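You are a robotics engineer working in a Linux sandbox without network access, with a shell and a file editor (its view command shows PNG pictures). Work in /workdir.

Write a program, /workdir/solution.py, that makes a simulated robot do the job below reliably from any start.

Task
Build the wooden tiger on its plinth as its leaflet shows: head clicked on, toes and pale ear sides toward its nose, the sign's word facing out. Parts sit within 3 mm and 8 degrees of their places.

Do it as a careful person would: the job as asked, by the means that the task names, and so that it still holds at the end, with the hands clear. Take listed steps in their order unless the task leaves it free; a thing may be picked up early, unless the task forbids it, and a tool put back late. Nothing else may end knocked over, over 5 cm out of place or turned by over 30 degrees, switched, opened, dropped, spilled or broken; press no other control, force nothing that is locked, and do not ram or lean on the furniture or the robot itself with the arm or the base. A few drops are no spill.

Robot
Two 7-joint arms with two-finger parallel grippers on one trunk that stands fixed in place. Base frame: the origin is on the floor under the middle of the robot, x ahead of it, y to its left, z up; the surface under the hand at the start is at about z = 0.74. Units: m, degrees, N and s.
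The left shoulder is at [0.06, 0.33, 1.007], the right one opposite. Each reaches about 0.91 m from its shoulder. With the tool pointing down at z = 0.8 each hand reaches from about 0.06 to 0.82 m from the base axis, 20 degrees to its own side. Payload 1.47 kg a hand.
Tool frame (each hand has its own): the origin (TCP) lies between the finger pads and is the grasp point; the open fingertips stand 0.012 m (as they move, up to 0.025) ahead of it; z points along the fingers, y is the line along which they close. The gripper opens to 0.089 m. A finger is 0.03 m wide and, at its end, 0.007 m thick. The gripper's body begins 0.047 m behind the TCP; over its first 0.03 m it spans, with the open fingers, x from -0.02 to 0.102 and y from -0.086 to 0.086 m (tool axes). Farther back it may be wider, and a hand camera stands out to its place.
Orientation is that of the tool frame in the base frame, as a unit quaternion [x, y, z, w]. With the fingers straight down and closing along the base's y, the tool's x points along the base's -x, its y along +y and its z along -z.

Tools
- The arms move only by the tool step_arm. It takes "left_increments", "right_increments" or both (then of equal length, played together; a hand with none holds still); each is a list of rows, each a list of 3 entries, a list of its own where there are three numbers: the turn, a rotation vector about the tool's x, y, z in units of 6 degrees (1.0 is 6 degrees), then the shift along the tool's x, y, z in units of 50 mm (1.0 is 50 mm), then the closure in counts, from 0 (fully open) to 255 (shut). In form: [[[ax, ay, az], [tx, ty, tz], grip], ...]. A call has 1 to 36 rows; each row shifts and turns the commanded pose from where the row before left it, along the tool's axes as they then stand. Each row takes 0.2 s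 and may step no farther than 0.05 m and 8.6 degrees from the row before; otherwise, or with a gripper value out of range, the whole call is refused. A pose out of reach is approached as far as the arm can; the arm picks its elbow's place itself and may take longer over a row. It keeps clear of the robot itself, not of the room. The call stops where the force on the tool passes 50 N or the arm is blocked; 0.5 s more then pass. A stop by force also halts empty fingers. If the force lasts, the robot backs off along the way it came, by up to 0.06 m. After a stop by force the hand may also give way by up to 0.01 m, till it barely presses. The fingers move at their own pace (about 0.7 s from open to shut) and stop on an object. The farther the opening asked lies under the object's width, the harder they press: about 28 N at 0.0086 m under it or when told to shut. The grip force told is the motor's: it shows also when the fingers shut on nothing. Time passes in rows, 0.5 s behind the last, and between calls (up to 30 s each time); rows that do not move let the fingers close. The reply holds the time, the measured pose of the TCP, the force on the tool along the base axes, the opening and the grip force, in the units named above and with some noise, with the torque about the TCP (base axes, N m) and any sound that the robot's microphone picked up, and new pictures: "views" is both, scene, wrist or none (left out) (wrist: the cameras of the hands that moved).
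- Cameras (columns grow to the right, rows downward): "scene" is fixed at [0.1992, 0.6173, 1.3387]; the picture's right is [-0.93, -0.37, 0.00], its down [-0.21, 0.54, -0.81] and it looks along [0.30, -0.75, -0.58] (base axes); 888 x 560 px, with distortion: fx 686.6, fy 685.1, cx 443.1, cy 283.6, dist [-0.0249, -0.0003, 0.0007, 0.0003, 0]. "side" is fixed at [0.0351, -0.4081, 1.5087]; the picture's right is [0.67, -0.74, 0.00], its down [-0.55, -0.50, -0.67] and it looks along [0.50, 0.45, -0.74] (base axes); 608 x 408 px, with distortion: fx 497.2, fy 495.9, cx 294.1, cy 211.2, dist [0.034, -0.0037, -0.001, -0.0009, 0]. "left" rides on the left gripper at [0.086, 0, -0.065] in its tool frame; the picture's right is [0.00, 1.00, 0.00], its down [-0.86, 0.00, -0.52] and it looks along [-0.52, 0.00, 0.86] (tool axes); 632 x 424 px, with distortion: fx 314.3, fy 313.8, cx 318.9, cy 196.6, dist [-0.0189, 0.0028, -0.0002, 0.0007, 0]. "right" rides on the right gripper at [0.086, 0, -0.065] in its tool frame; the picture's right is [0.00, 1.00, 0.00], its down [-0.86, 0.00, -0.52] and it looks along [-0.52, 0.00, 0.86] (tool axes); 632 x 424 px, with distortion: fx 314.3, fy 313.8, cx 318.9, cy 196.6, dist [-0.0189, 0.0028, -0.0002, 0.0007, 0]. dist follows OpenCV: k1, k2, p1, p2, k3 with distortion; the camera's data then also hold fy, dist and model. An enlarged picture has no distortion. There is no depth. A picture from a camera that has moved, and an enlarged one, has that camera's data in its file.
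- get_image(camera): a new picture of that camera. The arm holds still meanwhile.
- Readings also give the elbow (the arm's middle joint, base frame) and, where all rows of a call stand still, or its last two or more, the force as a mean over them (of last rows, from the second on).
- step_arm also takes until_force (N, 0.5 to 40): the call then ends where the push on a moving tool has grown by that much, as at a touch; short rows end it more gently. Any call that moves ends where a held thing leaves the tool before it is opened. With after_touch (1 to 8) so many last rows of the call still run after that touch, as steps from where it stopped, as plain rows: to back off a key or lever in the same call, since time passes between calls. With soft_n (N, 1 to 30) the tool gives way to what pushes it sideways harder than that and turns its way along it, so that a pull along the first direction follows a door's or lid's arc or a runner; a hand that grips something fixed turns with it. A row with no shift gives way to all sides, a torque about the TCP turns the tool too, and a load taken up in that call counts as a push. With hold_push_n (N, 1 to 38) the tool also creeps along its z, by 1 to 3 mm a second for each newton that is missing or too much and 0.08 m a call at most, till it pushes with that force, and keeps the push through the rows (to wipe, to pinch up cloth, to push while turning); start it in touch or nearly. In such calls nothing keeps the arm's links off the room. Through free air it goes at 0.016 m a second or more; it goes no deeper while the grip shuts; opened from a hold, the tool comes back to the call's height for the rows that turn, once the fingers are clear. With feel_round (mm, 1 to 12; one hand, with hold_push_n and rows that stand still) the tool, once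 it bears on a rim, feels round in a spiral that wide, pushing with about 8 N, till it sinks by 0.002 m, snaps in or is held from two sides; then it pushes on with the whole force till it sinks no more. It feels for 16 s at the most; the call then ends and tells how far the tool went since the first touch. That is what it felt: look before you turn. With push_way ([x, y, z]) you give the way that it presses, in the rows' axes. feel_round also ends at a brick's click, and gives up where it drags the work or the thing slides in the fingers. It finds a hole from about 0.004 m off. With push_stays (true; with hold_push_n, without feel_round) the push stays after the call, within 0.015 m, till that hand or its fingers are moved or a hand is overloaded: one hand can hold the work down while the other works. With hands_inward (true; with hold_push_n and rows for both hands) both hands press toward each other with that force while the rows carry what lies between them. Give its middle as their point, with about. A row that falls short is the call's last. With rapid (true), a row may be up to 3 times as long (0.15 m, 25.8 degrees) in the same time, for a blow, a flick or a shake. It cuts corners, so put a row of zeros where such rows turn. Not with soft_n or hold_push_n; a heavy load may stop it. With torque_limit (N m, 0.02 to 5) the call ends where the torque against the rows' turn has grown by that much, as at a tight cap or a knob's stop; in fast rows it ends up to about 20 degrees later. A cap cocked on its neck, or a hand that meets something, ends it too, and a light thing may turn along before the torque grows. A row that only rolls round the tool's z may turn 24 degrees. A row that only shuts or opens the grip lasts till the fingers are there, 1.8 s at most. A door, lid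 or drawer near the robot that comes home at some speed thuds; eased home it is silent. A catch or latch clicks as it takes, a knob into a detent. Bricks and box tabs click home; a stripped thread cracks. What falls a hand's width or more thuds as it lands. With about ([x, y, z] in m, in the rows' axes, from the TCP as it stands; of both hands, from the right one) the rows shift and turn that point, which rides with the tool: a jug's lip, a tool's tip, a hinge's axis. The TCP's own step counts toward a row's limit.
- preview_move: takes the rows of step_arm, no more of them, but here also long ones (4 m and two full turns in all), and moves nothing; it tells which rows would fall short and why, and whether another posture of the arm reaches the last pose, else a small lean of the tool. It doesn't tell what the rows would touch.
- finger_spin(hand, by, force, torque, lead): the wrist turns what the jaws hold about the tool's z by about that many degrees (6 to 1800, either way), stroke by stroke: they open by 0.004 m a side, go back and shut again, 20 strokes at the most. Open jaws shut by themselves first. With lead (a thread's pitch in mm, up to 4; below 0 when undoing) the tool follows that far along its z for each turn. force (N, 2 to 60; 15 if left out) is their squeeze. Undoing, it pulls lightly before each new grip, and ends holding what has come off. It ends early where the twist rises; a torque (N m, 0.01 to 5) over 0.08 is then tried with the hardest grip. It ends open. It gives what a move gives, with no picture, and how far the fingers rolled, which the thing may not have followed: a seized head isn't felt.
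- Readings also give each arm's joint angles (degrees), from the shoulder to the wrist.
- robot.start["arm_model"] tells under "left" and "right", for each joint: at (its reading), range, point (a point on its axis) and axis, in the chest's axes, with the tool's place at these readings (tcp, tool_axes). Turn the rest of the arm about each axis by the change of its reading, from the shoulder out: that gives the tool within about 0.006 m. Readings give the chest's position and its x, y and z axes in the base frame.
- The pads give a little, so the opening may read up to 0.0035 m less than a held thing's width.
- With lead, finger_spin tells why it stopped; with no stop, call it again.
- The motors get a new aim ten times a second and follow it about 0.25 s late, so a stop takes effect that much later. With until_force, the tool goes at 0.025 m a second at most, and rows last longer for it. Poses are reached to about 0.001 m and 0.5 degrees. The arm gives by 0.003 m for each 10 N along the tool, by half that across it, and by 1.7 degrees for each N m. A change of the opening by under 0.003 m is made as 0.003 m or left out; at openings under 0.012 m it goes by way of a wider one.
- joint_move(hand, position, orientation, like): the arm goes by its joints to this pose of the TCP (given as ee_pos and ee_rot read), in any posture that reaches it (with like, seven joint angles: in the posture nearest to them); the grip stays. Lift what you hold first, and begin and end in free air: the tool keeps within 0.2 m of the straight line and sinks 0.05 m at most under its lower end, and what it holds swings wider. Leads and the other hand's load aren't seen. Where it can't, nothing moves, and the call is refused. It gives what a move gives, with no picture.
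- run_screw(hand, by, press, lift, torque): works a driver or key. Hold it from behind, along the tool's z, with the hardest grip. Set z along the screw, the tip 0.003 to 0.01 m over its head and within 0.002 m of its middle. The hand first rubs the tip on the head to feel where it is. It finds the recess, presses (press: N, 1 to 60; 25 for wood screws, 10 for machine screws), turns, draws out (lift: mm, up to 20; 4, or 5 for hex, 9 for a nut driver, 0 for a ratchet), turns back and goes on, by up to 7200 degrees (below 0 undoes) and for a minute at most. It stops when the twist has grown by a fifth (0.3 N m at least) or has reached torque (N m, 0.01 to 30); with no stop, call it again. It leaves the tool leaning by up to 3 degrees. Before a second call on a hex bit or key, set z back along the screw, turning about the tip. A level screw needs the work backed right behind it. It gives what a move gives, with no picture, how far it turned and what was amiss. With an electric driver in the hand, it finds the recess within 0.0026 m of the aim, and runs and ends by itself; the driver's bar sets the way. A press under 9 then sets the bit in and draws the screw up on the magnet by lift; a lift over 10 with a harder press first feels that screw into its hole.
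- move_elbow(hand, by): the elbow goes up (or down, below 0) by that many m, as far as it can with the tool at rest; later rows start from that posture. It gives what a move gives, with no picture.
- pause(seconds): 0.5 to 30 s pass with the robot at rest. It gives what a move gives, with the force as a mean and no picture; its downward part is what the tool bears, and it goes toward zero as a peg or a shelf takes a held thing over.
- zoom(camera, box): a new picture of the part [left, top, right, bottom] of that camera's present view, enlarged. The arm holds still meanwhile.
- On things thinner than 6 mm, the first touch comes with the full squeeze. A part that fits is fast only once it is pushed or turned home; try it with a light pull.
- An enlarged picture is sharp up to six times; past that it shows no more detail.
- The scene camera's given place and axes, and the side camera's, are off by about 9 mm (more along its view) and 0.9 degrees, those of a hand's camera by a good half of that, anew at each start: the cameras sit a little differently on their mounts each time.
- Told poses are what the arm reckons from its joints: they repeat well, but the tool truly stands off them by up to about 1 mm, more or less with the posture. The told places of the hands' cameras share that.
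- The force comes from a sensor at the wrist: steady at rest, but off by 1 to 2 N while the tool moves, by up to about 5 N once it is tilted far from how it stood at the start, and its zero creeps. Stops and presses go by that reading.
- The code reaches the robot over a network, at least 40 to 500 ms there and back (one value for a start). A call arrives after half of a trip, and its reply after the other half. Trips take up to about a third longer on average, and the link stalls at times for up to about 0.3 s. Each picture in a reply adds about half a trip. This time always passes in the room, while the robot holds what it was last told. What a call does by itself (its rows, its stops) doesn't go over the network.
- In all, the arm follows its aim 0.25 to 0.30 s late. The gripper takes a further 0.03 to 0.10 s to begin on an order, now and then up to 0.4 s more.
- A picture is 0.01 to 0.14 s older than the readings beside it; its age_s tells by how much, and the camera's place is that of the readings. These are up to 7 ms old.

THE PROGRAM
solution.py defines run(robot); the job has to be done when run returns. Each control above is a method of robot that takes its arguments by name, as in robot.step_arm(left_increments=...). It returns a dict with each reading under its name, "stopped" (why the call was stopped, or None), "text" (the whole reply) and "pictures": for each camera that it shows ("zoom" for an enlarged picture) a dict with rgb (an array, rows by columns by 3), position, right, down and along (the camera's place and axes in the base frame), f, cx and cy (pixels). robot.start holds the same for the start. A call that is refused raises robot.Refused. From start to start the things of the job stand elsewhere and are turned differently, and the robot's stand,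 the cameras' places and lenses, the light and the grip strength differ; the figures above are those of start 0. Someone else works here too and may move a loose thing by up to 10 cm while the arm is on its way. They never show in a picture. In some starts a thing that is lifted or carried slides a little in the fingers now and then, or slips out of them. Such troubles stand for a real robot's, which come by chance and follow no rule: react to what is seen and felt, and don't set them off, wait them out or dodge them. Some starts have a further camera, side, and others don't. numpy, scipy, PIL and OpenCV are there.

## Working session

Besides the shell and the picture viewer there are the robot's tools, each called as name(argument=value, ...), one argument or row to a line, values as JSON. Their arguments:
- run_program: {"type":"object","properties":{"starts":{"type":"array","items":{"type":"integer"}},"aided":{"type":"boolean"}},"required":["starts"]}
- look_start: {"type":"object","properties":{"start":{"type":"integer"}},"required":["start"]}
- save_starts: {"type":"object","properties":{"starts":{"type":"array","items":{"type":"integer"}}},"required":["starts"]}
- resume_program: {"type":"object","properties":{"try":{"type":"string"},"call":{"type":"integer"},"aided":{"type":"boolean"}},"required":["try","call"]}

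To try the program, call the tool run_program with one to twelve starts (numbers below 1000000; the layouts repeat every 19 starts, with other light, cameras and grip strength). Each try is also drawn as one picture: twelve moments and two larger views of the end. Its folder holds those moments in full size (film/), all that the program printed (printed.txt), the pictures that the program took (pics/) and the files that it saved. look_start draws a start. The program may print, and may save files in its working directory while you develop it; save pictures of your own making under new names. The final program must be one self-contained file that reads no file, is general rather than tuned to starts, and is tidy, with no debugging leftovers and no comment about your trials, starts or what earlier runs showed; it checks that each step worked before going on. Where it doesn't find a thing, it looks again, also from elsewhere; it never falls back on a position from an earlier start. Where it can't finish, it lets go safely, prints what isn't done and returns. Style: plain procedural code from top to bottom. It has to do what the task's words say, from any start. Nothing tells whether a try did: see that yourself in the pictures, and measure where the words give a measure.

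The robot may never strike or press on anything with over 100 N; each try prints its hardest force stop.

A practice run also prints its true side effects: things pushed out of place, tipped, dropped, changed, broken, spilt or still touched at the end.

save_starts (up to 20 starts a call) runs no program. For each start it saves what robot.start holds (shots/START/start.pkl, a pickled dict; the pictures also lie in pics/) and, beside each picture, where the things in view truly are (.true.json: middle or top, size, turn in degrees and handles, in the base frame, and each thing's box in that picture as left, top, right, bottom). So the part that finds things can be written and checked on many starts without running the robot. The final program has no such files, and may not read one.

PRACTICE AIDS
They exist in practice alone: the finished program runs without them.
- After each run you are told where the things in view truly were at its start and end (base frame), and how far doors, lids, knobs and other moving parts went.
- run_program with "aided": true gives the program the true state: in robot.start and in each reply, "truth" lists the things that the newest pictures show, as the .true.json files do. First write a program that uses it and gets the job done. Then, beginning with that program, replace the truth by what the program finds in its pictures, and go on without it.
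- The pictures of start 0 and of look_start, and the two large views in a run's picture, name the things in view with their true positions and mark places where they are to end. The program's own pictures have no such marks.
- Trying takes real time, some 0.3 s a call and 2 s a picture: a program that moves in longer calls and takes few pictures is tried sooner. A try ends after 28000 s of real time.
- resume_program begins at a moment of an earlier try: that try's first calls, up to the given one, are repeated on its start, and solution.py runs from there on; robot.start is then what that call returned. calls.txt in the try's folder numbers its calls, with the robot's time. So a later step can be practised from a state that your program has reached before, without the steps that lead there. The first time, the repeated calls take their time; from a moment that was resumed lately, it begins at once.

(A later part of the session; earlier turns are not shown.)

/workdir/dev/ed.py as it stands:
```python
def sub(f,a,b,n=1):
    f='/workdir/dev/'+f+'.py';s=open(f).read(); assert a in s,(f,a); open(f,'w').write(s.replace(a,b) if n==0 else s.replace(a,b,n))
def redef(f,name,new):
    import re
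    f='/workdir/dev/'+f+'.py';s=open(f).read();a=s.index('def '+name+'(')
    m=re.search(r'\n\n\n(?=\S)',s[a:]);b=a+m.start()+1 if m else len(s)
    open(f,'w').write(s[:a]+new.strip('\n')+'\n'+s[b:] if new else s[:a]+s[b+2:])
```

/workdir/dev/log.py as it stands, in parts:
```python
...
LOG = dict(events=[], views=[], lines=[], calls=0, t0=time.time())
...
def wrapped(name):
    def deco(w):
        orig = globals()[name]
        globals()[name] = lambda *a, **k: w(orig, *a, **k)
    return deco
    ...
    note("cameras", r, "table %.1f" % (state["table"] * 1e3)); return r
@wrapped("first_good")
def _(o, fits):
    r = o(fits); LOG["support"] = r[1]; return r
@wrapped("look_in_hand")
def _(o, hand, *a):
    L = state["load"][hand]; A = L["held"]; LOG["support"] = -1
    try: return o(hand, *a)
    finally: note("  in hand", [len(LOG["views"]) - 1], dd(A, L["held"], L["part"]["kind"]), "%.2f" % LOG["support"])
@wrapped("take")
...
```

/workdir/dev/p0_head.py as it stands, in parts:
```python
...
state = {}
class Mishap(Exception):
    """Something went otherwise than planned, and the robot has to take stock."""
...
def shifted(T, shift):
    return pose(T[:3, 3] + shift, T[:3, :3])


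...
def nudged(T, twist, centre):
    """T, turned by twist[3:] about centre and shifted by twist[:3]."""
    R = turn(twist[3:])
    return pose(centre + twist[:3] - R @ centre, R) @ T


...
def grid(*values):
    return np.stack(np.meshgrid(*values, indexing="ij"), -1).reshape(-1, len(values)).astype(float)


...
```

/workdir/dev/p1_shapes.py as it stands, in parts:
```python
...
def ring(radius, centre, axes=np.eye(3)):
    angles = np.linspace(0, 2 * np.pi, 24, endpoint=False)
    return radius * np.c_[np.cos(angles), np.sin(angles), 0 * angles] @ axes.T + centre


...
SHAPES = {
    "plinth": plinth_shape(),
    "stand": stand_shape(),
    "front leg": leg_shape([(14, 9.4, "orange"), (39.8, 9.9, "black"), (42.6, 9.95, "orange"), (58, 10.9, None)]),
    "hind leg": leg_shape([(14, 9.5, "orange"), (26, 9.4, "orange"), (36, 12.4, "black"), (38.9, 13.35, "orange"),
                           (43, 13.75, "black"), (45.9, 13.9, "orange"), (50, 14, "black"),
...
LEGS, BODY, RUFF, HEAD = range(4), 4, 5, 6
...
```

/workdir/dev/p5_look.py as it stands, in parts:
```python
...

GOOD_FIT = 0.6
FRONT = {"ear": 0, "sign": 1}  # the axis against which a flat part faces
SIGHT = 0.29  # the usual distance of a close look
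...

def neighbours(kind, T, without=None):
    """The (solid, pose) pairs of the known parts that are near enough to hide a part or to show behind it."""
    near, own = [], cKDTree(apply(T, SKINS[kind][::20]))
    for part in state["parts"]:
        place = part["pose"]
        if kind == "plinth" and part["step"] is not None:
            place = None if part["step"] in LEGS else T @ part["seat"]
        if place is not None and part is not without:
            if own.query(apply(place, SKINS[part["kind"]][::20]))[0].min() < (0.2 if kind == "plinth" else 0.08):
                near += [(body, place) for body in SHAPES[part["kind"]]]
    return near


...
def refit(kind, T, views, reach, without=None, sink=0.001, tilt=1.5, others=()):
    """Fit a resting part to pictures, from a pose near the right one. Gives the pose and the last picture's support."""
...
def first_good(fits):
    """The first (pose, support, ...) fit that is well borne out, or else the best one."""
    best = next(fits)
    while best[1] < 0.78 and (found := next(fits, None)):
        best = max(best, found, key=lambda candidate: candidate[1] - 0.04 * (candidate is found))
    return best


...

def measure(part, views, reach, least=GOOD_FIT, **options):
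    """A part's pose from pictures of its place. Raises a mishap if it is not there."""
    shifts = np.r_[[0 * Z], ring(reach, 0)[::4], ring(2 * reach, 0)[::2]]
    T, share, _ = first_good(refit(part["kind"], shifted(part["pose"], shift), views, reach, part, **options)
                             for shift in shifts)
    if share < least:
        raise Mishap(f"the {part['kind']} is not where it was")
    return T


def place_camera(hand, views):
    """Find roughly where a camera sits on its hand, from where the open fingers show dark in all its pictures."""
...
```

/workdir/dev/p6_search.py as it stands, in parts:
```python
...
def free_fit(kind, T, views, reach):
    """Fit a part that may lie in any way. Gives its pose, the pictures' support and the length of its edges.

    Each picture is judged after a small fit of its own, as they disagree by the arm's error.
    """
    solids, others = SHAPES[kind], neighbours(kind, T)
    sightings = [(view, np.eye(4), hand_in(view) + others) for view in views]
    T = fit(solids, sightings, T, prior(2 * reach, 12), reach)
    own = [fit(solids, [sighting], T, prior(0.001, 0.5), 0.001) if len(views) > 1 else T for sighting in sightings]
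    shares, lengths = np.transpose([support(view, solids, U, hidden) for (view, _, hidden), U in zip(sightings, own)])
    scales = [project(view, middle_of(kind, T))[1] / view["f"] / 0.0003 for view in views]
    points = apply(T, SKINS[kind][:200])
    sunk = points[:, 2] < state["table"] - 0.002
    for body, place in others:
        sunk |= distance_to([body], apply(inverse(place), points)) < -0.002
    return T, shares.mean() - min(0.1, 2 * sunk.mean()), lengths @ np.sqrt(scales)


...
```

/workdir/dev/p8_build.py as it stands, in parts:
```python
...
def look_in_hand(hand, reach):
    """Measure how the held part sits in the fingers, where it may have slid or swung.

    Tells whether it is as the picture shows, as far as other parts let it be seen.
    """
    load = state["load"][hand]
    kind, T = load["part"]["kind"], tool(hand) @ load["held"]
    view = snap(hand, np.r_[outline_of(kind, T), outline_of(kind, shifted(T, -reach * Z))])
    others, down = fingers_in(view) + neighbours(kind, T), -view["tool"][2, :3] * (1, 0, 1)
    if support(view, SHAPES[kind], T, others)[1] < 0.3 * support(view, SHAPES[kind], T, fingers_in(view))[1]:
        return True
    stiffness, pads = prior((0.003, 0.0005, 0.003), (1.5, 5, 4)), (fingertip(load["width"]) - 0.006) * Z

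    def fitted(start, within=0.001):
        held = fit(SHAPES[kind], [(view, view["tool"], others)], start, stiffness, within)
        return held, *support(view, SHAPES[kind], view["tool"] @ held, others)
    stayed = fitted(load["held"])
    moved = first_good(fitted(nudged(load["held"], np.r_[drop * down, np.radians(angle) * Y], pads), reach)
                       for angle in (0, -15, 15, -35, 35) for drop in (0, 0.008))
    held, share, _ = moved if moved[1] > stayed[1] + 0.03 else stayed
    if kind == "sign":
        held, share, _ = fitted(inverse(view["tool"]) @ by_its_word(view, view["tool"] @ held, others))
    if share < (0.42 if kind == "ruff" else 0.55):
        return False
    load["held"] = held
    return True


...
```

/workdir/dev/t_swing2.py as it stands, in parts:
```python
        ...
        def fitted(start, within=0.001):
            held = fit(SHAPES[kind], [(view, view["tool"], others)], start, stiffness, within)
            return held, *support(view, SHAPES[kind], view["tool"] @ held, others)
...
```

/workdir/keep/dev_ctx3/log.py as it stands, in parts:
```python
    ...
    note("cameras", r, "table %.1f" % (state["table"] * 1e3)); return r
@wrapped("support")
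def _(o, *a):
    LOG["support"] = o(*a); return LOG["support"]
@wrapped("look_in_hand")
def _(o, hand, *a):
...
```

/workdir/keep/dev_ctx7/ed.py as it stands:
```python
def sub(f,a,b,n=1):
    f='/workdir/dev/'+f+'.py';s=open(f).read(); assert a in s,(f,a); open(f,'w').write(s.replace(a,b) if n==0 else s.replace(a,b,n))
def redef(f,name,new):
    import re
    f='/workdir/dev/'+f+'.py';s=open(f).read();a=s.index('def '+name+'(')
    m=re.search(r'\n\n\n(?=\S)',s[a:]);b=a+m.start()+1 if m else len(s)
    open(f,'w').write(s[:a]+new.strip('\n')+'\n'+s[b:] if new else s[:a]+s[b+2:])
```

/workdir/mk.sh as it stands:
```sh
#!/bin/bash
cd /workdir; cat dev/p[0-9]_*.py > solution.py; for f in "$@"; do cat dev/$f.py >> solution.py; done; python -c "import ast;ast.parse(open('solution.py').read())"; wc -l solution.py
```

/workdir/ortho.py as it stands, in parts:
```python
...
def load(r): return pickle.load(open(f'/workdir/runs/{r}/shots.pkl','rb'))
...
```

```bash
cd /workdir/dev; PYTHONPATH=. python - <<'EOF'
from ed import *
redef('p5_look','neighbours','''
def neighbours(kind, T, without=None):
    """The (solid, pose) pairs of the other known parts, which may hide a part at T or show behind it."""
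    placed = []
    for part in state["parts"]:
        place = part["pose"]
        if kind == "plinth" and part["step"] is not None:
            place = None if part["step"] in LEGS else T @ part["seat"]
        if place is not None and part is not without:
            placed += [(body, place) for body in SHAPES[part["kind"]]]
    return placed
''')
redef('p5_look','measure','''
def measure(part, views, reach, least=GOOD_FIT, **options):
    """A part's pose from pictures of its place. Raises a mishap if it is not there."""
    shifts = np.r_[ring(reach, 0)[::4], ring(2 * reach, 0)[::2]]
    starts = [(0 * Z, reach), (0 * Z, 0.001)] + [(shift, reach) for shift in shifts]
    T, share, _ = first_good(refit(part["kind"], shifted(part["pose"], shift), views, within, part, **options)
                             for shift, within in starts)
    if share < least:
        raise Mishap(f"the {part['kind']} is not where it was")
    return T
''')
sub('p8_build','''    stayed = fitted(load["held"])
    moved = first_good(fitted(nudged(load["held"], np.r_[drop * down, np.radians(angle) * Y], pads), reach)
                       for angle in (0, -15, 15, -35, 35) for drop in (0, 0.008))
    held, share, _ = moved if moved[1] > stayed[1] + 0.03 else stayed
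''','''    stayed, moved = fitted(load["held"]), [fitted(load["held"], reach)]
    if max(stayed[1], moved[0][1]) < SURE_FIT:
        moved += [fitted(nudged(load["held"], np.r_[drop * down, np.radians(angle) * Y], pads), reach)
                  for angle, drop in grid((0, -15, 15, -35, 35), (0, 0.008))[1:]]
    held, share, _ = max((found for found in moved if found[1] > stayed[1] + 0.03), key=merit, default=stayed)
''')
sub('p5_look','GOOD_FIT = 0.6\n','GOOD_FIT, SURE_FIT = 0.6, 0.78  # shares of a shape\'s edges that a picture bears out\n')
sub('p5_look','best[1] < 0.78','best[1] < SURE_FIT')
s=open('log.py').read()
s=s.replace('''@wrapped("first_good")
def _(o, fits):
    r = o(fits); LOG["support"] = r[1]; return r
''','''@wrapped("support")
def _(o, *a):
    r = o(*a); LOG.setdefault("shares", []).append(r[0]); return r
''').replace('LOG["support"] = -1','LOG["shares"] = []').replace('''"%.2f" % LOG["support"])''','''"%.2f" % max(LOG["shares"][2:], default=-1), "x%d" % len(LOG["shares"][2:]))''')
open('log.py','w').write(s)
EOF
grep -n "first_good\|0\.78" p*.py; sed -n 60,175p p6_search.py
```

```text
p5_look.py:5:GOOD_FIT, SURE_FIT = 0.6, 0.78  # shares of a shape's edges that a picture bears out
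p5_look.py:151:def first_good(fits):
p5_look.py:184:    T, share, _ = first_good(refit(part["kind"], shifted(part["pose"], shift), views, within, part, **options)
        scores = windows[bins, cells.imag.round().astype(int), cells.real.round().astype(int)].sum(0, np.uint16)
        row, column = np.unravel_index(scores.argmax(), scores.shape)
        found.append(((scores.max() / 255 / len(bins) - 0.35) * np.sqrt(length), row - span, column - span, R, roll))
    poses = []
    for _, row, column, R, roll in sorted(found, key=lambda match: -match[0]):
        middle = apply(frame, (column * cell, row * cell, 0))
        axes = turn(np.cross(frame[:3, 2], unit(middle - origin))) @ frame[:3, :3] @ turn(roll * Z) @ R
        T = pose(middle - axes @ bounds(kind).mean(0), axes)
        if all(np.greater(apart(T, U, bounds(kind).mean(0)), (0.006, 20)).any() for U in poses):
            poses.append(T)
        if len(poses) == count:
            break
    return poses


def free_fit(kind, T, views, reach):
    """Fit a part that may lie in any way. Gives its pose, the pictures' support and the length of its edges.

    Each picture is judged after a small fit of its own, as they disagree by the arm's error.
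    """
    solids, others = SHAPES[kind], neighbours(kind, T)
    sightings = [(view, np.eye(4), hand_in(view) + others) for view in views]
    T = fit(solids, sightings, T, prior(2 * reach, 12), reach)
    own = [fit(solids, [sighting], T, prior(0.001, 0.5), 0.001) if len(views) > 1 else T for sighting in sightings]
    shares, lengths = np.transpose([support(view, solids, U, hidden) for (view, _, hidden), U in zip(sightings, own)])
    scales = [project(view, middle_of(kind, T))[1] / view["f"] / 0.0003 for view in views]
    points = apply(T, SKINS[kind][:200])
    sunk = points[:, 2] < state["table"] - 0.002
    for body, place in others:
        sunk |= distance_to([body], apply(inverse(place), points)) < -0.002
    return T, shares.mean() - min(0.1, 2 * sunk.mean()), lengths @ np.sqrt(scales)


def guess_poses(kind, view, centre, radius):
    """The poses near a point that suit one picture best, each also nearer to the camera and farther from it."""
    reach = max(0.003, size_of(kind) / 25)
    fits = [free_fit(kind, T, [view], reach) for T in rough_poses(kind, view, centre, radius) if not taken_up(kind, T)]
    return [shifted(T, unit(sight_line(view, middle_of(kind, T))) * depth)
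            for T, _, _ in sorted(fits, key=merit, reverse=True)[:10] for depth in (-0.008, 0, 0.008)]


def best_free_fit(kind, guesses, views):
    """The best fit that comes of some guessed poses, or of their twins."""
    for reach, kept, turns in ((0.004, 3, twins(kind)), (0.003, 4, [np.eye(4)]), (0.0015, 0, [])):
        fits = sorted((free_fit(kind, T, views, reach) for T in guesses), key=merit, reverse=True)
        guesses = [T @ twin for T, _, _ in fits[:kept] for twin in turns]
    return fits[0]


def lies_firm(kind, T):
    """Whether a part at this pose lies on the table or on a known part, and not in one."""
    gap = outline_of(kind, T)[:, 2].min() - state["table"]
    return gap > -0.004 and clearance(SHAPES[kind], T, obstacles()) < 0.005 and not taken_up(kind, T)


def search_round(centre, radius):
    """Look for the missing parts, lying in any way, within a radius of a point. Tells whether one was there."""
    kinds = sorted({part["kind"] for part in missing()} - set(BASES), key=size_of, reverse=True)
    first = kinds and look_at("ruff", pose(centre), radius=radius + size_of(kinds[0]) / 2)
    found = []
    for kind in kinds if first else ():
        height = max(centre[2], state["table"] + size_of(kind) / 5)
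        guesses = guess_poses(kind, first, np.r_[centre[:2], height], radius)
        if guesses and (fitted := best_free_fit(kind, guesses, [first]))[1] > 0.55:
            found.append((kind, fitted, guesses))
    for kind, (T, share, _), guesses in sorted(found, key=lambda item: -merit(item[1])):
        second = look_at(kind, T, radius=size_of(kind) / 2 + 0.01, unlike=first)
        if second:
            guesses += [T] + guess_poses(kind, second, middle_of(kind, T), 0.015)
            T, share, _ = best_free_fit(kind, guesses, [first, second])
        if share > (0.62 if second else 0.85) and lies_firm(kind, T):
            set_pose(missing([kind])[0], T)
            return True
    return False


def strange_volume(views):
    """For each cell over the table, how well the pictures agree on something unknown there."""
    known, strange = [(body, part["pose"]) for part in located() for body in SHAPES[part["kind"]]], []
    for view in views:
        masks = colour_masks(view)
        usual = masks["plain"].copy()
        for colour in {body["colour"] for body, _ in known} - {"pocket"}:
            expected = masks[colour] if colour in ("green", "wood", "orange") else True
            usual |= expected & covering(view, [pair for pair in known if pair[0]["colour"] == colour], 2)
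        strange.append(~usual)
    return ndimage.gaussian_filter(agreement(views, strange, 0.21), 1.0)


def new_things(views):
    """The (centre, radius) of each thing that has turned up on the table or the tiger, the clearest first."""
    volume = strange_volume(views) - ndimage.maximum_filter(state["background"], 3)
    volume *= ndimage.maximum_filter(cells_of_parts(volume.shape), 9) | (np.arange(volume.shape[2]) * CELL < 0.05)
    beyond = cKDTree(state["bare"]).query(cell_centres([0]))[0] > 0.09
    volume[beyond.reshape(volume.shape[:2])] = 0
    labels, count = ndimage.label(volume > 0.2)
    things = []
    for label in range(1, count + 1):
        cells = np.argwhere(labels == label)
        weights = volume[tuple(cells.T)] ** 2
        middle = weights @ cells / weights.sum()
        radius = min(0.015 + CELL * np.linalg.norm(cells - middle, axis=1).max(), 0.07)
        things.append((weights.max(), np.r_[AREA[0], state["table"] + CELL / 2] + middle * CELL, radius))
    return [thing[1:] for thing in sorted(things, key=lambda thing: -thing[0])]


def find_fallen(views, volumes):
    """Find missing parts where something new or their colour shows, or else on the stand or the plinth."""
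    places = new_things(views)[:len(missing()) + 3]
    places[1:1] = [(middle_of(kind, T), 0.035) for kinds in SEARCH_ORDER if missing(kinds)
                   for (_, kind, T), *_ in likely_places(kinds, volumes)[:1]]
    places += [(apply(part["pose"], (x, 0, 0.022)), 0.06) for part in located()[::-1] if part["kind"] in BASES
               for x in (-0.045, 0.045)]
    for centre, radius in places:
        while search_round(centre, radius):
            pass
```

```bash
cd /workdir; export OMP_NUM_THREADS=1 OPENBLAS_NUM_THREADS=1; ls -lt dev/t_*.py | head -12; cat dev/t_s4.py; cat dev/t_find.py | head -30; grep -h "^built" runs/024_start*/printed.txt
```

```text
-rw-r--r-- 1 agent agent 1152 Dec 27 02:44 dev/t_swing4.py
-rw-r--r-- 1 agent agent 1356 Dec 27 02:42 dev/t_nb.py
-rw-r--r-- 1 agent agent 1161 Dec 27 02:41 dev/t_swing3.py
-rw-r--r-- 1 agent agent 1492 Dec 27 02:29 dev/t_swing2.py
-rw-r--r-- 1 agent agent 1567 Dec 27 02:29 dev/t_swing.py
-rw-r--r-- 1 agent agent 1040 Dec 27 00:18 dev/t_tap.py
-rw-r--r-- 1 agent agent  788 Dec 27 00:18 dev/t_suit.py
-rw-r--r-- 1 agent agent  631 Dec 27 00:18 dev/t_strange.py
-rw-r--r-- 1 agent agent  988 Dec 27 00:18 dev/t_slot.py
-rw-r--r-- 1 agent agent 1006 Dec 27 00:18 dev/t_sign.py
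-rw-r--r-- 1 agent agent  703 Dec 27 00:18 dev/t_search.py
-rw-r--r-- 1 agent agent 1116 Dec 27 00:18 dev/t_s4.py
exec(open('/workdir/dev/env.py').read());exec(open('/workdir/dev/dropdata.py').read())
ims=[];lab=[]
for r,ns in (('013_start1',(51,52)),('013_start2',(51,52)),('013_start2',(53,54)),('013_start6',(51,52)),('013_start13',(51,52))):
    d=load_run(r);c=[x for x in drop_cases(r)[1] if x[2]==list(ns)][0][1];V=[get_view(d,n) for n in ns];kind='ear'
    F=sorted([free_fit(kind,T,V[:1],.003) for T in rough_poses(kind,V[0],c,.01)],key=merit,reverse=True)
    T,s=best_pose(kind,[f[0] for f in F[:12]],V)
    for v in V:
        U=fit(SHAPES[kind],[(v,np.eye(4),[])],T,prior(.001,.5),.001)
        p=project(v,middle_of(kind,U))[0];h=.024*v['f']/.28;k=160/h
        w=dict(v,f=v['f']*k,centre=(v['centre']-p)*k+160,size=np.array([320,320]),smooth=cv2.warpAffine(v['smooth'],np.array([[k,0,160-p[0]*k],[0,k,160-p[1]*k]]),(320,320),flags=cv2.INTER_CUBIC))
        im=rgb_of(w,.55)
        for q in project(w,outline_samples(w,SHAPES[kind],U,[],150)[0])[0]: cv2.circle(im,tuple((q*16).astype(int)),14,(0,255,0),-1,cv2.LINE_AA,4)
        ims.append(im);lab.append('%s %.2f'%(r,s))
sheet(ims,'/workdir/pics/a.png',5,320,lab)
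MODS=('p0_head','p1_shapes','p2_hand','p3_fit','p4_arm','p5_look','p6_find')
exec(open('/workdir/dev/env.py').read())
res=pickle.load(open('/workdir/keep/surv.pkl','rb'))
for s in [int(a) for a in sys.argv[1:]] or STARTS:
    V,T=survey_data(s);V=[v for v in V if v['tag']=='survey']
    state['parts']=[dict(kind=k,pose=None) for k in ('plinth','stand','front leg','front leg','hind leg','hind leg','body','ruff','head','ear','ear','tail','sign')]
    t=time.time()
    vol=colour_volumes(V);pl=likely_places(['plinth'],vol,True)
    F=[[refit('plinth',U,[v],.015,sink=.005) for v in best_views(V,'plinth',U,3)] for _,_,U in pl[0]]
    sc=[np.mean([f[1] for f in x]) for x in F];part_called('plinth')['pose']=pl[0][np.argmax(sc)][2]
    calibrate(V,[part_called('plinth')],.02)
    e=[apart(state['camera'][h],res[s]['camera'][h]) for h in HANDS]
    vol=colour_volumes(V);t1=time.time()-t
    msg=['plinth %s %s'%(np.round([p[0][0] for p in pl[:2]],2),np.round(sc,2))]
    for g in (('stand',),('body',),('head',),('front leg','hind leg'),('tail',),('ruff',)):
        pl=likely_places(g,vol,True);n=len(missing(g));m=g[0][:4]
        for p in pl[:n+1]:
            d=min(np.linalg.norm(middle_of(*p[0][1:])-x['centre']) for x in T if NAMES[x['name']] in g)*1e3
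            m+=' %.2f(%d,%d)'%(p[0][0],d,len(p))
        for p,part in zip(pl,missing(g)): part['kind'],part['pose']=p[0][1:]
        msg.append(m)
    print(s,'%.0f %.0fs'%(t1,time.time()-t),'ang %.2f %.2f'%(e[0][1],e[1][1]),' | '.join(msg),flush=True)
    pickle.dump((dict(state),V),open('/tmp/found%d.pkl'%s,'wb'))
built 11 calls 408 cpu 97 MB 357
built 11 calls 476 cpu 93 MB 363
built 11 calls 488 cpu 112 MB 356
built 11 calls 497 cpu 207 MB 358
built 11 calls 392 cpu 104 MB 357
built 11 calls 706 cpu 164 MB 359
built 11 calls 412 cpu 88 MB 358
built 11 calls 803 cpu 335 MB 418
```

```bash
cd /workdir; ./mk.sh log
```

```text
2373 solution.py
```

run_program(
  starts=[121,117,123,119,124,125,126,127],
)

```text
start 121: the program ran to its end; ended at 797 s after 468 calls; force stops 0; side effects: none; picture: runs/025_start121/film.png
truly, at the start (base frame, m): tiger plinth middle [0.368, -0.071, 0.751], turned 86.0 degrees; front leg middle [0.443, 0.078, 0.774], turned 16.0 degrees; front leg middle [0.524, 0.128, 0.774], turned -147.0 degrees; hind leg middle [0.382, 0.252, 0.774], turned 6.0 degrees; hind leg middle [0.373, 0.138, 0.774], turned 162.0 degrees; tiger body middle [0.558, 0.254, 0.779], turned 152.0 degrees; neck ruff middle [0.348, -0.27, 0.747], turned 95.0 degrees; tiger ear middle [0.525, -0.113, 0.763], turned -80.0 degrees; tiger ear middle [0.534, -0.162, 0.763], turned -80.0 degrees; tiger tail middle [0.52, -0.27, 0.747], turned -85.0 degrees; name sign middle [0.483, -0.176, 0.761], turned -80.0 degrees; tiger head middle [0.493, -0.01, 0.763], turned -122.0 degrees; leaf sprig middle [0.375, -0.39, 0.795], turned -90.0 degrees; leaf sprig middle [0.435, -0.39, 0.795], turned -90.0 degrees; short rose stem middle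 [0.495, -0.39, 0.812], turned -90.0 degrees; long rose stem middle [0.556, -0.388, 0.832], turned -90.0 degrees
truly, at the end (base frame, m): tiger plinth middle [0.368, -0.071, 0.751], turned 86.0 degrees; front leg middle [0.332, -0.125, 0.788], turned 86.0 degrees; front leg middle [0.367, -0.127, 0.788], turned 86.0 degrees; hind leg middle [0.374, -0.03, 0.788], turned 86.0 degrees; hind leg middle [0.339, -0.028, 0.788], turned 86.0 degrees; tiger body middle [0.354, -0.07, 0.851], turned 86.0 degrees; neck ruff middle [0.351, -0.117, 0.871], turned -118.0 degrees; tiger ear middle [0.336, -0.112, 0.931], turned 85.0 degrees; tiger ear middle [0.366, -0.114, 0.931], turned 85.0 degrees; tiger tail middle [0.359, -0.005, 0.896], turned 86.0 degrees; name sign middle [0.408, -0.074, 0.771], turned 86.0 degrees; tiger head middle [0.35, -0.124, 0.902], turned 85.0 degrees; leaf sprig middle [0.375, -0.39, 0.795], turned -90.0 degrees; leaf sprig middle [0.435, -0.45, 0.795], turned -90.0 degrees; leaf sprig middle [0.435, -0.39, 0.795], turned -90.0 degrees; short rose stem middle [0.495, -0.45, 0.812], turned -90.0 degrees
[468] The tiger is built.
built 11 calls 468 cpu 162 MB 356

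start 117: the program ran to its end; ended at 1368 s after 616 calls; force stops 0; side effects: none; picture: runs/025_start117/film.png
truly, at the start (base frame, m): tiger plinth middle [0.389, 0.003, 0.751], turned -87.0 degrees; front leg middle [0.349, 0.153, 0.774], turned -153.0 degrees; front leg middle [0.426, 0.198, 0.774], turned 143.0 degrees; hind leg middle [0.286, 0.025, 0.774], turned -172.0 degrees; hind leg middle [0.435, 0.268, 0.774], turned 23.0 degrees; tiger body middle [0.561, 0.168, 0.779], turned 80.0 degrees; neck ruff middle [0.545, -0.063, 0.747], turned 138.0 degrees; tiger ear middle [0.516, -0.166, 0.763], turned -73.0 degrees; tiger ear middle [0.53, -0.214, 0.763], turned -73.0 degrees; tiger tail middle [0.527, 0.04, 0.747], turned -50.0 degrees; name sign middle [0.481, -0.234, 0.761], turned -73.0 degrees; tiger head middle [0.318, -0.258, 0.763], turned -73.0 degrees; parts stand middle [0.508, -0.226, 0.748], turned -73.0 degrees; long rose stem middle [0.506, -0.388, 0.832], turned -90.0 degrees; short rose stem middle [0.445, -0.39, 0.812], turned -90.0 degrees; leaf sprig middle [0.385, -0.39, 0.795], turned -90.0 degrees
truly, at the end (base frame, m): tiger plinth middle [0.389, 0.003, 0.751], turned -87.0 degrees; front leg middle [0.385, 0.059, 0.788], turned -87.0 degrees; front leg middle [0.419, 0.061, 0.788], turned -87.0 degrees; hind leg middle [0.424, -0.036, 0.788], turned -87.0 degrees; hind leg middle [0.39, -0.038, 0.788], turned -87.0 degrees; tiger body middle [0.405, 0.005, 0.851], turned -87.0 degrees; neck ruff middle [0.403, 0.054, 0.871], turned 70.0 degrees; tiger ear middle [0.388, 0.048, 0.931], turned -87.0 degrees; tiger ear middle [0.419, 0.05, 0.931], turned -87.0 degrees; tiger tail middle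 [0.408, -0.061, 0.896], turned -87.0 degrees; name sign middle [0.35, 0.001, 0.771], turned -87.0 degrees; tiger head middle [0.403, 0.06, 0.902], turned -87.0 degrees; leaf sprig middle [0.325, -0.39, 0.795], turned -90.0 degrees; leaf sprig middle [0.385, -0.45, 0.795], turned -90.0 degrees; leaf sprig middle [0.385, -0.39, 0.795], turned -90.0 degrees; short rose stem middle [0.445, -0.45, 0.812], turned -90.0 degrees
[250] Taking stock, since the head slipped out of the fingers.
[418] Taking stock, since the tail is not where it was.
[470] Taking stock, since the tail slipped out of the fingers.
[616] The tiger is built.
built 11 calls 616 cpu 309 MB 387

start 123: the program ran to its end; ended at 959 s after 489 calls; force stops 0; side effects: none; picture: runs/025_start123/film.png
truly, at the start (base frame, m): tiger plinth middle [0.438, 0.012, 0.751], turned -90.0 degrees; front leg middle [0.393, 0.175, 0.774], turned -105.0 degrees; front leg middle [0.333, 0.005, 0.774], turned -83.0 degrees; hind leg middle [0.3, 0.235, 0.774], turned -1.0 degrees; hind leg middle [0.54, 0.035, 0.774], turned -143.0 degrees; tiger body middle [0.482, 0.256, 0.779], turned -6.0 degrees; neck ruff middle [0.623, -0.203, 0.747], turned -86.0 degrees; tiger ear middle [0.521, -0.156, 0.763], turned -82.0 degrees; tiger ear middle [0.527, -0.206, 0.763], turned -82.0 degrees; tiger tail middle [0.548, -0.054, 0.748], turned -18.0 degrees; name sign middle [0.475, -0.218, 0.761], turned -82.0 degrees; tiger head middle [0.32, -0.088, 0.763], turned -76.0 degrees; long rose stem middle [0.556, -0.388, 0.832], turned -90.0 degrees; leaf sprig middle [0.435, -0.39, 0.795], turned -90.0 degrees; leaf sprig middle [0.375, -0.39, 0.795], turned -90.0 degrees; short rose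 stem middle [0.495, -0.39, 0.812], turned -90.0 degrees
truly, at the end (base frame, m): tiger plinth middle [0.439, 0.013, 0.751], turned -90.0 degrees; front leg middle [0.436, 0.069, 0.788], turned -90.0 degrees; front leg middle [0.471, 0.069, 0.788], turned -90.0 degrees; hind leg middle [0.436, -0.028, 0.788], turned -90.0 degrees; hind leg middle [0.471, -0.028, 0.788], turned -90.0 degrees; tiger body middle [0.453, 0.014, 0.851], turned -90.0 degrees; neck ruff middle [0.453, 0.062, 0.871], turned 135.0 degrees; tiger ear middle [0.469, 0.058, 0.931], turned -88.0 degrees; tiger ear middle [0.438, 0.058, 0.931], turned -91.0 degrees; tiger tail middle [0.454, -0.052, 0.896], turned -90.0 degrees; name sign middle [0.398, 0.013, 0.771], turned -90.0 degrees; tiger head middle [0.453, 0.069, 0.902], turned -89.0 degrees; leaf sprig middle [0.375, -0.39, 0.795], turned -90.0 degrees; leaf sprig middle [0.435, -0.45, 0.795], turned -90.0 degrees; leaf sprig middle [0.435, -0.39, 0.795], turned -90.0 degrees; short rose stem middle [0.495, -0.45, 0.812], turned -90.0 degrees
[359] Taking stock, since the sign slipped out of the fingers.
[412] Taking stock, since the sign slipped out of the fingers.
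[489] The tiger is built.
built 11 calls 489 cpu 250 MB 364

start 119: the program ran to its end; ended at 804 s after 433 calls; force stops 0; side effects: none; picture: runs/025_start119/film.png
truly, at the start (base frame, m): tiger plinth middle [0.422, 0.146, 0.751], turned -89.0 degrees; front leg middle [0.267, -0.003, 0.774], turned 178.0 degrees; front leg middle [0.293, 0.398, 0.774], turned -124.0 degrees; hind leg middle [0.389, 0.353, 0.774], turned -69.0 degrees; hind leg middle [0.293, 0.265, 0.774], turned -165.0 degrees; tiger body middle [0.494, 0.349, 0.779], turned 107.0 degrees; neck ruff middle [0.543, 0.157, 0.747], turned -2.0 degrees; tiger ear middle [0.477, -0.09, 0.763], turned -120.0 degrees; tiger ear middle [0.452, -0.133, 0.763], turned -120.0 degrees; tiger tail middle [0.546, 0.027, 0.747], turned 6.0 degrees; name sign middle [0.404, -0.111, 0.761], turned -120.0 degrees; tiger head middle [0.286, 0.165, 0.763], turned -99.0 degrees; parts stand middle [0.428, -0.125, 0.748], turned -120.0 degrees; long rose stem middle [0.505, -0.289, 0.832], turned -90.0 degrees; short rose stem middle [0.445, -0.29, 0.812], turned -90.0 degrees; tiger leaflet middle [0.699, 0.208, 0.873], turned -89.0 degrees
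truly, at the end (base frame, m): tiger plinth middle [0.422, 0.147, 0.751], turned -89.0 degrees; front leg middle [0.454, 0.203, 0.788], turned -89.0 degrees; front leg middle [0.42, 0.203, 0.788], turned -89.0 degrees; hind leg middle [0.455, 0.105, 0.788], turned -90.0 degrees; hind leg middle [0.421, 0.105, 0.788], turned -89.0 degrees; tiger body middle [0.438, 0.147, 0.851], turned -90.0 degrees; neck ruff middle [0.438, 0.194, 0.871], turned 102.0 degrees; tiger ear middle [0.422, 0.191, 0.931], turned -90.0 degrees; tiger ear middle [0.453, 0.191, 0.931], turned -89.0 degrees; tiger tail middle [0.438, 0.083, 0.896], turned -90.0 degrees; name sign middle [0.383, 0.146, 0.771], turned -89.0 degrees; tiger head middle [0.438, 0.202, 0.902], turned -90.0 degrees; leaf sprig middle [0.385, -0.35, 0.795], turned -90.0 degrees; moss block middle [0.285, -0.54, 0.758], turned -90.0 degrees; leaf sprig middle [0.325, -0.29, 0.795], turned -90.0 degrees; short rose stem middle [0.445, -0.35, 0.812], turned -90.0 degrees
[433] The tiger is built.
built 11 calls 433 cpu 209 MB 357

start 124: the program ran to its end; ended at 792 s after 402 calls; force stops 0; side effects: none; picture: runs/025_start124/film.png
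truly, at the start (base frame, m): tiger plinth middle [0.531, 0.007, 0.751], turned 117.0 degrees; front leg middle [0.414, 0.25, 0.774], turned 123.0 degrees; front leg middle [0.34, -0.077, 0.774], turned 149.0 degrees; hind leg middle [0.36, 0.19, 0.774], turned -8.0 degrees; hind leg middle [0.332, 0.036, 0.774], turned 3.0 degrees; tiger body middle [0.54, 0.213, 0.779], turned 89.0 degrees; neck ruff middle [0.374, -0.179, 0.747], turned -23.0 degrees; tiger ear middle [0.537, -0.153, 0.763], turned -89.0 degrees; tiger ear middle [0.538, -0.203, 0.763], turned -89.0 degrees; tiger tail middle [0.642, -0.239, 0.747], turned -149.0 degrees; name sign middle [0.485, -0.209, 0.761], turned -89.0 degrees; tiger head middle [0.375, -0.273, 0.763], turned -38.0 degrees; long rose stem middle [0.556, -0.388, 0.832], turned -90.0 degrees; short rose stem middle [0.495, -0.39, 0.812], turned -90.0 degrees; leaf sprig middle [0.435, -0.39, 0.795], turned -90.0 degrees; leaf sprig middle [0.375, -0.39, 0.795], turned -90.0 degrees
truly, at the end (base frame, m): tiger plinth middle [0.531, 0.008, 0.751], turned 117.0 degrees; front leg middle [0.529, -0.057, 0.788], turned 117.0 degrees; front leg middle [0.559, -0.041, 0.788], turned 117.0 degrees; hind leg middle [0.514, 0.046, 0.788], turned 117.0 degrees; hind leg middle [0.484, 0.03, 0.788], turned 117.0 degrees; tiger body middle [0.519, 0.001, 0.851], turned 118.0 degrees; neck ruff middle [0.541, -0.041, 0.871], turned -173.0 degrees; tiger ear middle [0.525, -0.045, 0.931], turned 118.0 degrees; tiger ear middle [0.553, -0.031, 0.931], turned 118.0 degrees; tiger tail middle [0.488, 0.06, 0.896], turned 118.0 degrees; name sign middle [0.567, 0.026, 0.771], turned 118.0 degrees; tiger head middle [0.544, -0.048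, 0.902], turned 117.0 degrees; leaf sprig middle [0.375, -0.39, 0.795], turned -90.0 degrees; leaf sprig middle [0.435, -0.45, 0.795], turned -90.0 degrees; leaf sprig middle [0.435, -0.39, 0.795], turned -90.0 degrees; short rose stem middle [0.495, -0.45, 0.812], turned -90.0 degrees
[402] The tiger is built.
built 11 calls 402 cpu 142 MB 354

start 125: the program ran to its end; ended at 898 s after 496 calls; force stops 0; side effects: none; picture: runs/025_start125/film.png
truly, at the start (base frame, m): tiger plinth middle [0.477, 0.067, 0.751], turned -159.0 degrees; front leg middle [0.368, 0.2, 0.774], turned 67.0 degrees; front leg middle [0.376, 0.288, 0.774], turned 61.0 degrees; hind leg middle [0.319, 0.172, 0.774], turned 89.0 degrees; hind leg middle [0.267, 0.325, 0.774], turned -51.0 degrees; tiger body middle [0.492, 0.295, 0.779], turned -57.0 degrees; neck ruff middle [0.28, 0.052, 0.747], turned -30.0 degrees; tiger ear middle [0.468, -0.086, 0.763], turned -89.0 degrees; tiger ear middle [0.469, -0.136, 0.763], turned -89.0 degrees; tiger tail middle [0.558, -0.153, 0.747], turned -130.0 degrees; name sign middle [0.416, -0.142, 0.761], turned -89.0 degrees; tiger head middle [0.282, -0.048, 0.763], turned 16.0 degrees; long rose stem middle [0.505, -0.339, 0.832], turned -90.0 degrees; parts stand middle [0.444, -0.141, 0.748], turned -89.0 degrees; short rose stem middle [0.445, -0.34, 0.812], turned -90.0 degrees; leaf sprig middle [0.385, -0.34, 0.795], turned -90.0 degrees
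truly, at the end (base frame, m): tiger plinth middle [0.477, 0.067, 0.751], turned -159.0 degrees; front leg middle [0.541, 0.059, 0.788], turned -158.0 degrees; front leg middle [0.529, 0.09, 0.788], turned -159.0 degrees; hind leg middle [0.451, 0.023, 0.788], turned -159.0 degrees; hind leg middle [0.439, 0.055, 0.788], turned -158.0 degrees; tiger body middle [0.484, 0.055, 0.851], turned -158.0 degrees; neck ruff middle [0.528, 0.073, 0.871], turned 119.0 degrees; tiger ear middle [0.53, 0.056, 0.931], turned -159.0 degrees; tiger ear middle [0.519, 0.085, 0.931], turned -159.0 degrees; tiger tail middle [0.422, 0.03, 0.896], turned -158.0 degrees; name sign middle [0.463, 0.105, 0.771], turned -159.0 degrees; tiger head middle [0.535, 0.075, 0.902], turned -159.0 degrees; leaf sprig middle [0.385, -0.4, 0.795], turned -90.0 degrees; leaf sprig middle [0.325, -0.34, 0.795], turned -90.0 degrees; short rose stem middle [0.445, -0.4, 0.812], turned -90.0 degrees; leaf sprig middle [0.385, -0.34, 0.795], turned -90.0 degrees
[247] Taking stock, since the ruff is not where it was.
[496] The tiger is built.
built 11 calls 496 cpu 226 MB 365

start 126: the program ran to its end; ended at 831 s after 480 calls; force stops 0; side effects: none; picture: runs/025_start126/film.png
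truly, at the start (base frame, m): tiger plinth middle [0.464, 0.014, 0.751], turned 121.0 degrees; front leg middle [0.295, 0.208, 0.774], turned 67.0 degrees; front leg middle [0.453, 0.168, 0.774], turned 171.0 degrees; hind leg middle [0.357, -0.156, 0.774], turned 32.0 degrees; hind leg middle [0.392, 0.188, 0.774], turned 39.0 degrees; tiger body middle [0.485, 0.274, 0.779], turned -75.0 degrees; neck ruff middle [0.295, 0.126, 0.747], turned 162.0 degrees; tiger ear middle [0.48, -0.145, 0.763], turned -82.0 degrees; tiger ear middle [0.487, -0.195, 0.763], turned -82.0 degrees; tiger tail middle [0.276, -0.2, 0.748], turned 118.0 degrees; name sign middle [0.435, -0.207, 0.761], turned -82.0 degrees; tiger head middle [0.272, -0.03, 0.763], turned 129.0 degrees; long rose stem middle [0.506, -0.388, 0.832], turned -90.0 degrees; long rose stem middle [0.506, -0.448, 0.832], turned -90.0 degrees; short rose stem middle [0.445, -0.39, 0.812], turned -90.0 degrees; parts stand middle [0.463, -0.203, 0.748], turned -82.0 degrees
truly, at the end (base frame, m): tiger plinth middle [0.464, 0.014, 0.751], turned 121.0 degrees; front leg middle [0.495, -0.033, 0.788], turned 121.0 degrees; front leg middle [0.466, -0.051, 0.788], turned 121.0 degrees; hind leg middle [0.416, 0.033, 0.788], turned 121.0 degrees; hind leg middle [0.446, 0.051, 0.788], turned 121.0 degrees; tiger body middle [0.452, 0.006, 0.851], turned 121.0 degrees; neck ruff middle [0.477, -0.035, 0.871], turned -128.0 degrees; tiger ear middle [0.489, -0.024, 0.931], turned 121.0 degrees; tiger ear middle [0.462, -0.039, 0.931], turned 121.0 degrees; tiger tail middle [0.418, 0.063, 0.896], turned 121.0 degrees; name sign middle [0.499, 0.035, 0.771], turned 121.0 degrees; tiger head middle [0.48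, -0.041, 0.902], turned 120.0 degrees; leaf sprig middle [0.325, -0.39, 0.795], turned -90.0 degrees; leaf sprig middle [0.385, -0.45, 0.795], turned -90.0 degrees; leaf sprig middle [0.385, -0.39, 0.795], turned -90.0 degrees; short rose stem middle [0.445, -0.45, 0.812], turned -90.0 degrees
truly, parts that move: light switch rocker turns from -7 (shut) to 7 (open) degrees: 7 at the start, 7 to 7 on the way, 7 at the end
[309] Taking stock, since the fingers met something on their way to the ear.
[480] The tiger is built.
built 11 calls 480 cpu 162 MB 361

start 127: the program ran to its end; ended at 716 s after 409 calls; force stops 0; side effects: none; picture: runs/025_start127/film.png
truly, at the start (base frame, m): tiger plinth middle [0.371, 0.107, 0.751], turned -45.0 degrees; front leg middle [0.537, 0.139, 0.774], turned -16.0 degrees; front leg middle [0.402, 0.28, 0.774], turned -40.0 degrees; hind leg middle [0.617, 0.236, 0.774], turned -120.0 degrees; hind leg middle [0.327, 0.41, 0.774], turned 77.0 degrees; tiger body middle [0.526, 0.312, 0.779], turned 83.0 degrees; neck ruff middle [0.33, -0.108, 0.747], turned -68.0 degrees; tiger ear middle [0.51, -0.091, 0.763], turned -114.0 degrees; tiger ear middle [0.49, -0.137, 0.763], turned -114.0 degrees; tiger tail middle [0.668, -0.215, 0.747], turned 157.0 degrees; name sign middle [0.44, -0.12, 0.761], turned -114.0 degrees; tiger head middle [0.571, 0.047, 0.763], turned 76.0 degrees; long rose stem middle [0.555, -0.288, 0.832], turned -90.0 degrees; long rose stem middle [0.556, -0.348, 0.832], turned -90.0 degrees; short rose stem middle [0.495, -0.29, 0.812], turned -90.0 degrees; short rose stem middle [0.495, -0.35, 0.812], turned -90.0 degrees
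truly, at the end (base frame, m): tiger plinth middle [0.371, 0.107, 0.751], turned -45.0 degrees; front leg middle [0.331, 0.145, 0.788], turned -45.0 degrees; front leg middle [0.355, 0.169, 0.788], turned -45.0 degrees; hind leg middle [0.423, 0.1, 0.788], turned -45.0 degrees; hind leg middle [0.399, 0.076, 0.788], turned -45.0 degrees; tiger body middle [0.382, 0.117, 0.851], turned -46.0 degrees; neck ruff middle [0.348, 0.152, 0.871], turned 138.0 degrees; tiger ear middle [0.34, 0.138, 0.931], turned -44.0 degrees; tiger ear middle [0.362, 0.16, 0.931], turned -45.0 degrees; tiger tail middle [0.427, 0.071, 0.896], turned -46.0 degrees; name sign middle [0.342, 0.079, 0.771], turned -45.0 degrees; tiger head middle [0.343, 0.156, 0.902], turned -46.0 degrees; moss block middle [0.335, -0.54, 0.758], turned -90.0 degrees; leaf sprig middle [0.435, -0.35, 0.795], turned -90.0 degrees; leaf sprig middle [0.375, -0.29, 0.795], turned -90.0 degrees; short rose stem middle [0.495, -0.35, 0.812], turned -90.0 degrees
truly, parts that move: light switch rocker turns from -7 (shut) to 7 (open) degrees: 7 at the start, 7 to 7 on the way, 7 at the end
[409] The tiger is built.
built 11 calls 409 cpu 171 MB 358
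```

```bash
cd /workdir; grep -v confirm runs/025_start126/log.txt | awk -F'[][ ]' '$2>=298 && $2<=365' | cut -c1-190; echo; grep -v "^\S* \S*     [lr] " runs/025_start125/log.txt | awk -F'[][ ]' '$2>=238 && $2<=310' | grep -v confirm | cut -c1-150; echo;  grep -v "^\S* \S*     [lr] " runs/025_start117/log.txt | awk -F'[][ ]' '$2>=400 && $2<=475' | grep -v confirm | cut -c1-150
```

```text
[299 500s]   measure head [77] (1.1 0.7 0.1)(-0.0 -0.1 -0.2) 0.98 758 
[299 500s] MOUNTED 6 head (0.0 -1.3 0.1)(-0.0 0.0 -0.2)
[299 500s]   plan ear 0.8 cpu 1
[299 500s]   plan ear 0.4 cpu 0
[301 507s] take left ear (0 0 44) slant 2 cost 0.2
[305 513s]   measure ear [78] (-0.8 -0.2 1.0)(-0.6 -0.3 0.8) 0.96 244 
[309 519s] PRINT Taking stock, since the fingers met something on their way to the ear.
[343 587s]   plan ear 1.1 cpu 1
[343 587s]   plan ear 0.4 cpu 0
[343 587s] take left ear (0 0 44) slant 1 cost 0.2
[346 593s]   measure ear [94] (0.9 -0.0 -0.0)(0.1 0.2 -0.4) 0.97 245 
[349 597s]   measure ear [94, 95] (0.0 -0.1 -0.1)(-0.4 0.1 -0.1) 0.88 256 
[351 599s]   gap 8.0 of 7.8
[353 604s]   low way (0 20 43 65 86 101 124 144 153 154) off (-0.1 -0.2 0.3)(0.0 0.0 0.0)
[357 611s]   in hand [96] (-0.6 0.3 2.1)(0.4 3.4 0.5) 0.97 x2
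[358 611s]   measure head [97] (-1.3 -0.1 1.0)(-0.1 -0.0 -0.0) 0.96 653 
[362 615s]   in hand [98] (-0.5 -0.0 0.5)(-0.1 0.5 -0.1) 0.98 x2
[363 615s]   measure head [99, 97] (0.0 0.0 0.1)(-0.1 -0.0 0.0) 0.96 654 
[363 615s] push ear home (463.2 -37.9 961.1)

[238 411s]   measure body [62] (-1.0 -0.5 -0.5)(-0.3 -0.2 -0.2) 0.88 1032 
[238 411s] MOUNTED 4 body (1.1 0.1 -0.5)(0.3 0.1 -0.2)
[238 411s]   plan ruff 0.7 cpu 1
[238 411s] take left ruff (-0 0 26) slant 0 cost 0.4
[242 418s]   measure ruff [63] (-0.8 0.6 -0.2)(-0.2 0.3 0.1) 0.93 636 
[245 421s]   measure ruff [63, 64] (0.0 0.0 -0.0)(-0.0 0.1 -0.4) 0.04 727 x20
[247 428s] PRINT Taking stock, since the ruff is not where it was.
[288 523s] search (251 134 753) r 58 [82, 83] True ['ruff 0.82', 'ruff 0.87'] [('ruff', '(247 136 746)', '(-0.01 0.02 1.00)')]
[288 523s]   plan ruff 1.6 cpu 2
[289 554s] take right ruff (0 0 26) slant 1 cost 0.4
[294 562s]   measure ruff [84] (0.5 1.0 1.9)(-0.5 -1.0 0.1) 0.96 636 
[297 566s]   measure ruff [84, 85] (0.3 -0.1 -0.7)(-0.2 -0.6 -0.0) 0.94 712 
[299 569s]   gap 48.4 of 48.8
[301 575s]   low way (0 0 0 0 0 0 0 7 20 37 59 81 104 126 145 146 146) off (-0.4 -0.9 0.5)(0.2 -0.1 0.0)
[305 583s]   in hand [86] (0.6 0.0 -0.6)(0.1 0.5 0.2) 0.66 x11
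[306 583s]   measure body [87] (0.8 0.8 -0.3)(0.0 -0.2 -0.2) 0.91 1572 
[310 589s]   in hand [88] (0.1 -0.0 -0.1)(0.0 0.1 0.1) 0.72 x11

[401 864s]   passed True
[407 875s]   in hand [114] (0.0 0.0 0.0)(0.0 0.0 0.0) 0.55 x11
[408 875s]   in hand [115] (0.0 0.0 0.0)(0.0 0.0 0.0) 0.59 x11
[409 875s]   in hand [116] (0.0 0.0 0.0)(0.0 0.0 0.0) 0.55 x11
[410 875s]   in hand [117] (0.0 0.0 0.0)(0.0 0.0 0.0) 0.53 x11
[410 875s] SET ASIDE right
[413 892s]   in hand [118] (2.3 0.1 0.4)(-0.4 5.6 0.1) 0.91 x2
[418 901s]   measure tail [119] (7.3 6.6 -0.1)(-0.1 0.4 -5.2) 0.21 524 x20
[418 901s] PRINT Taking stock, since the tail is not where it was.
[453 980s] identify tail [135] 8 (554 -255 788) yaw 14 0.11 403 rival tail 0.14 491 rejected
[457 996s] search (363 -186 752) r 66 [136, 137] True ['tail 0.91', 'tail 0.95'] [('tail', '(367 -182 747)', '(-0.95 0.02 0.32)')]
[457 996s]   plan tail 6.4 cpu 12
[458 1030s] take left tail (-21 1 22) slant 3 cost 1.5
[462 1037s]   measure tail [138] (1.2 0.5 1.1)(-0.3 -0.6 -0.1) 0.98 395 
[465 1042s]   measure tail [138, 139] (-0.6 -0.6 1.1)(-0.4 0.2 0.0) 0.97 486 
[467 1046s]   gap 16.0 of 15.9
[469 1048s]   in hand [140] (0.6 -0.2 -1.1)(-0.1 0.0 0.6) 0.90 x2
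[469 1048s] PASS left
[470 1054s] PRINT Taking stock, since the tail slipped out of the fingers.
```

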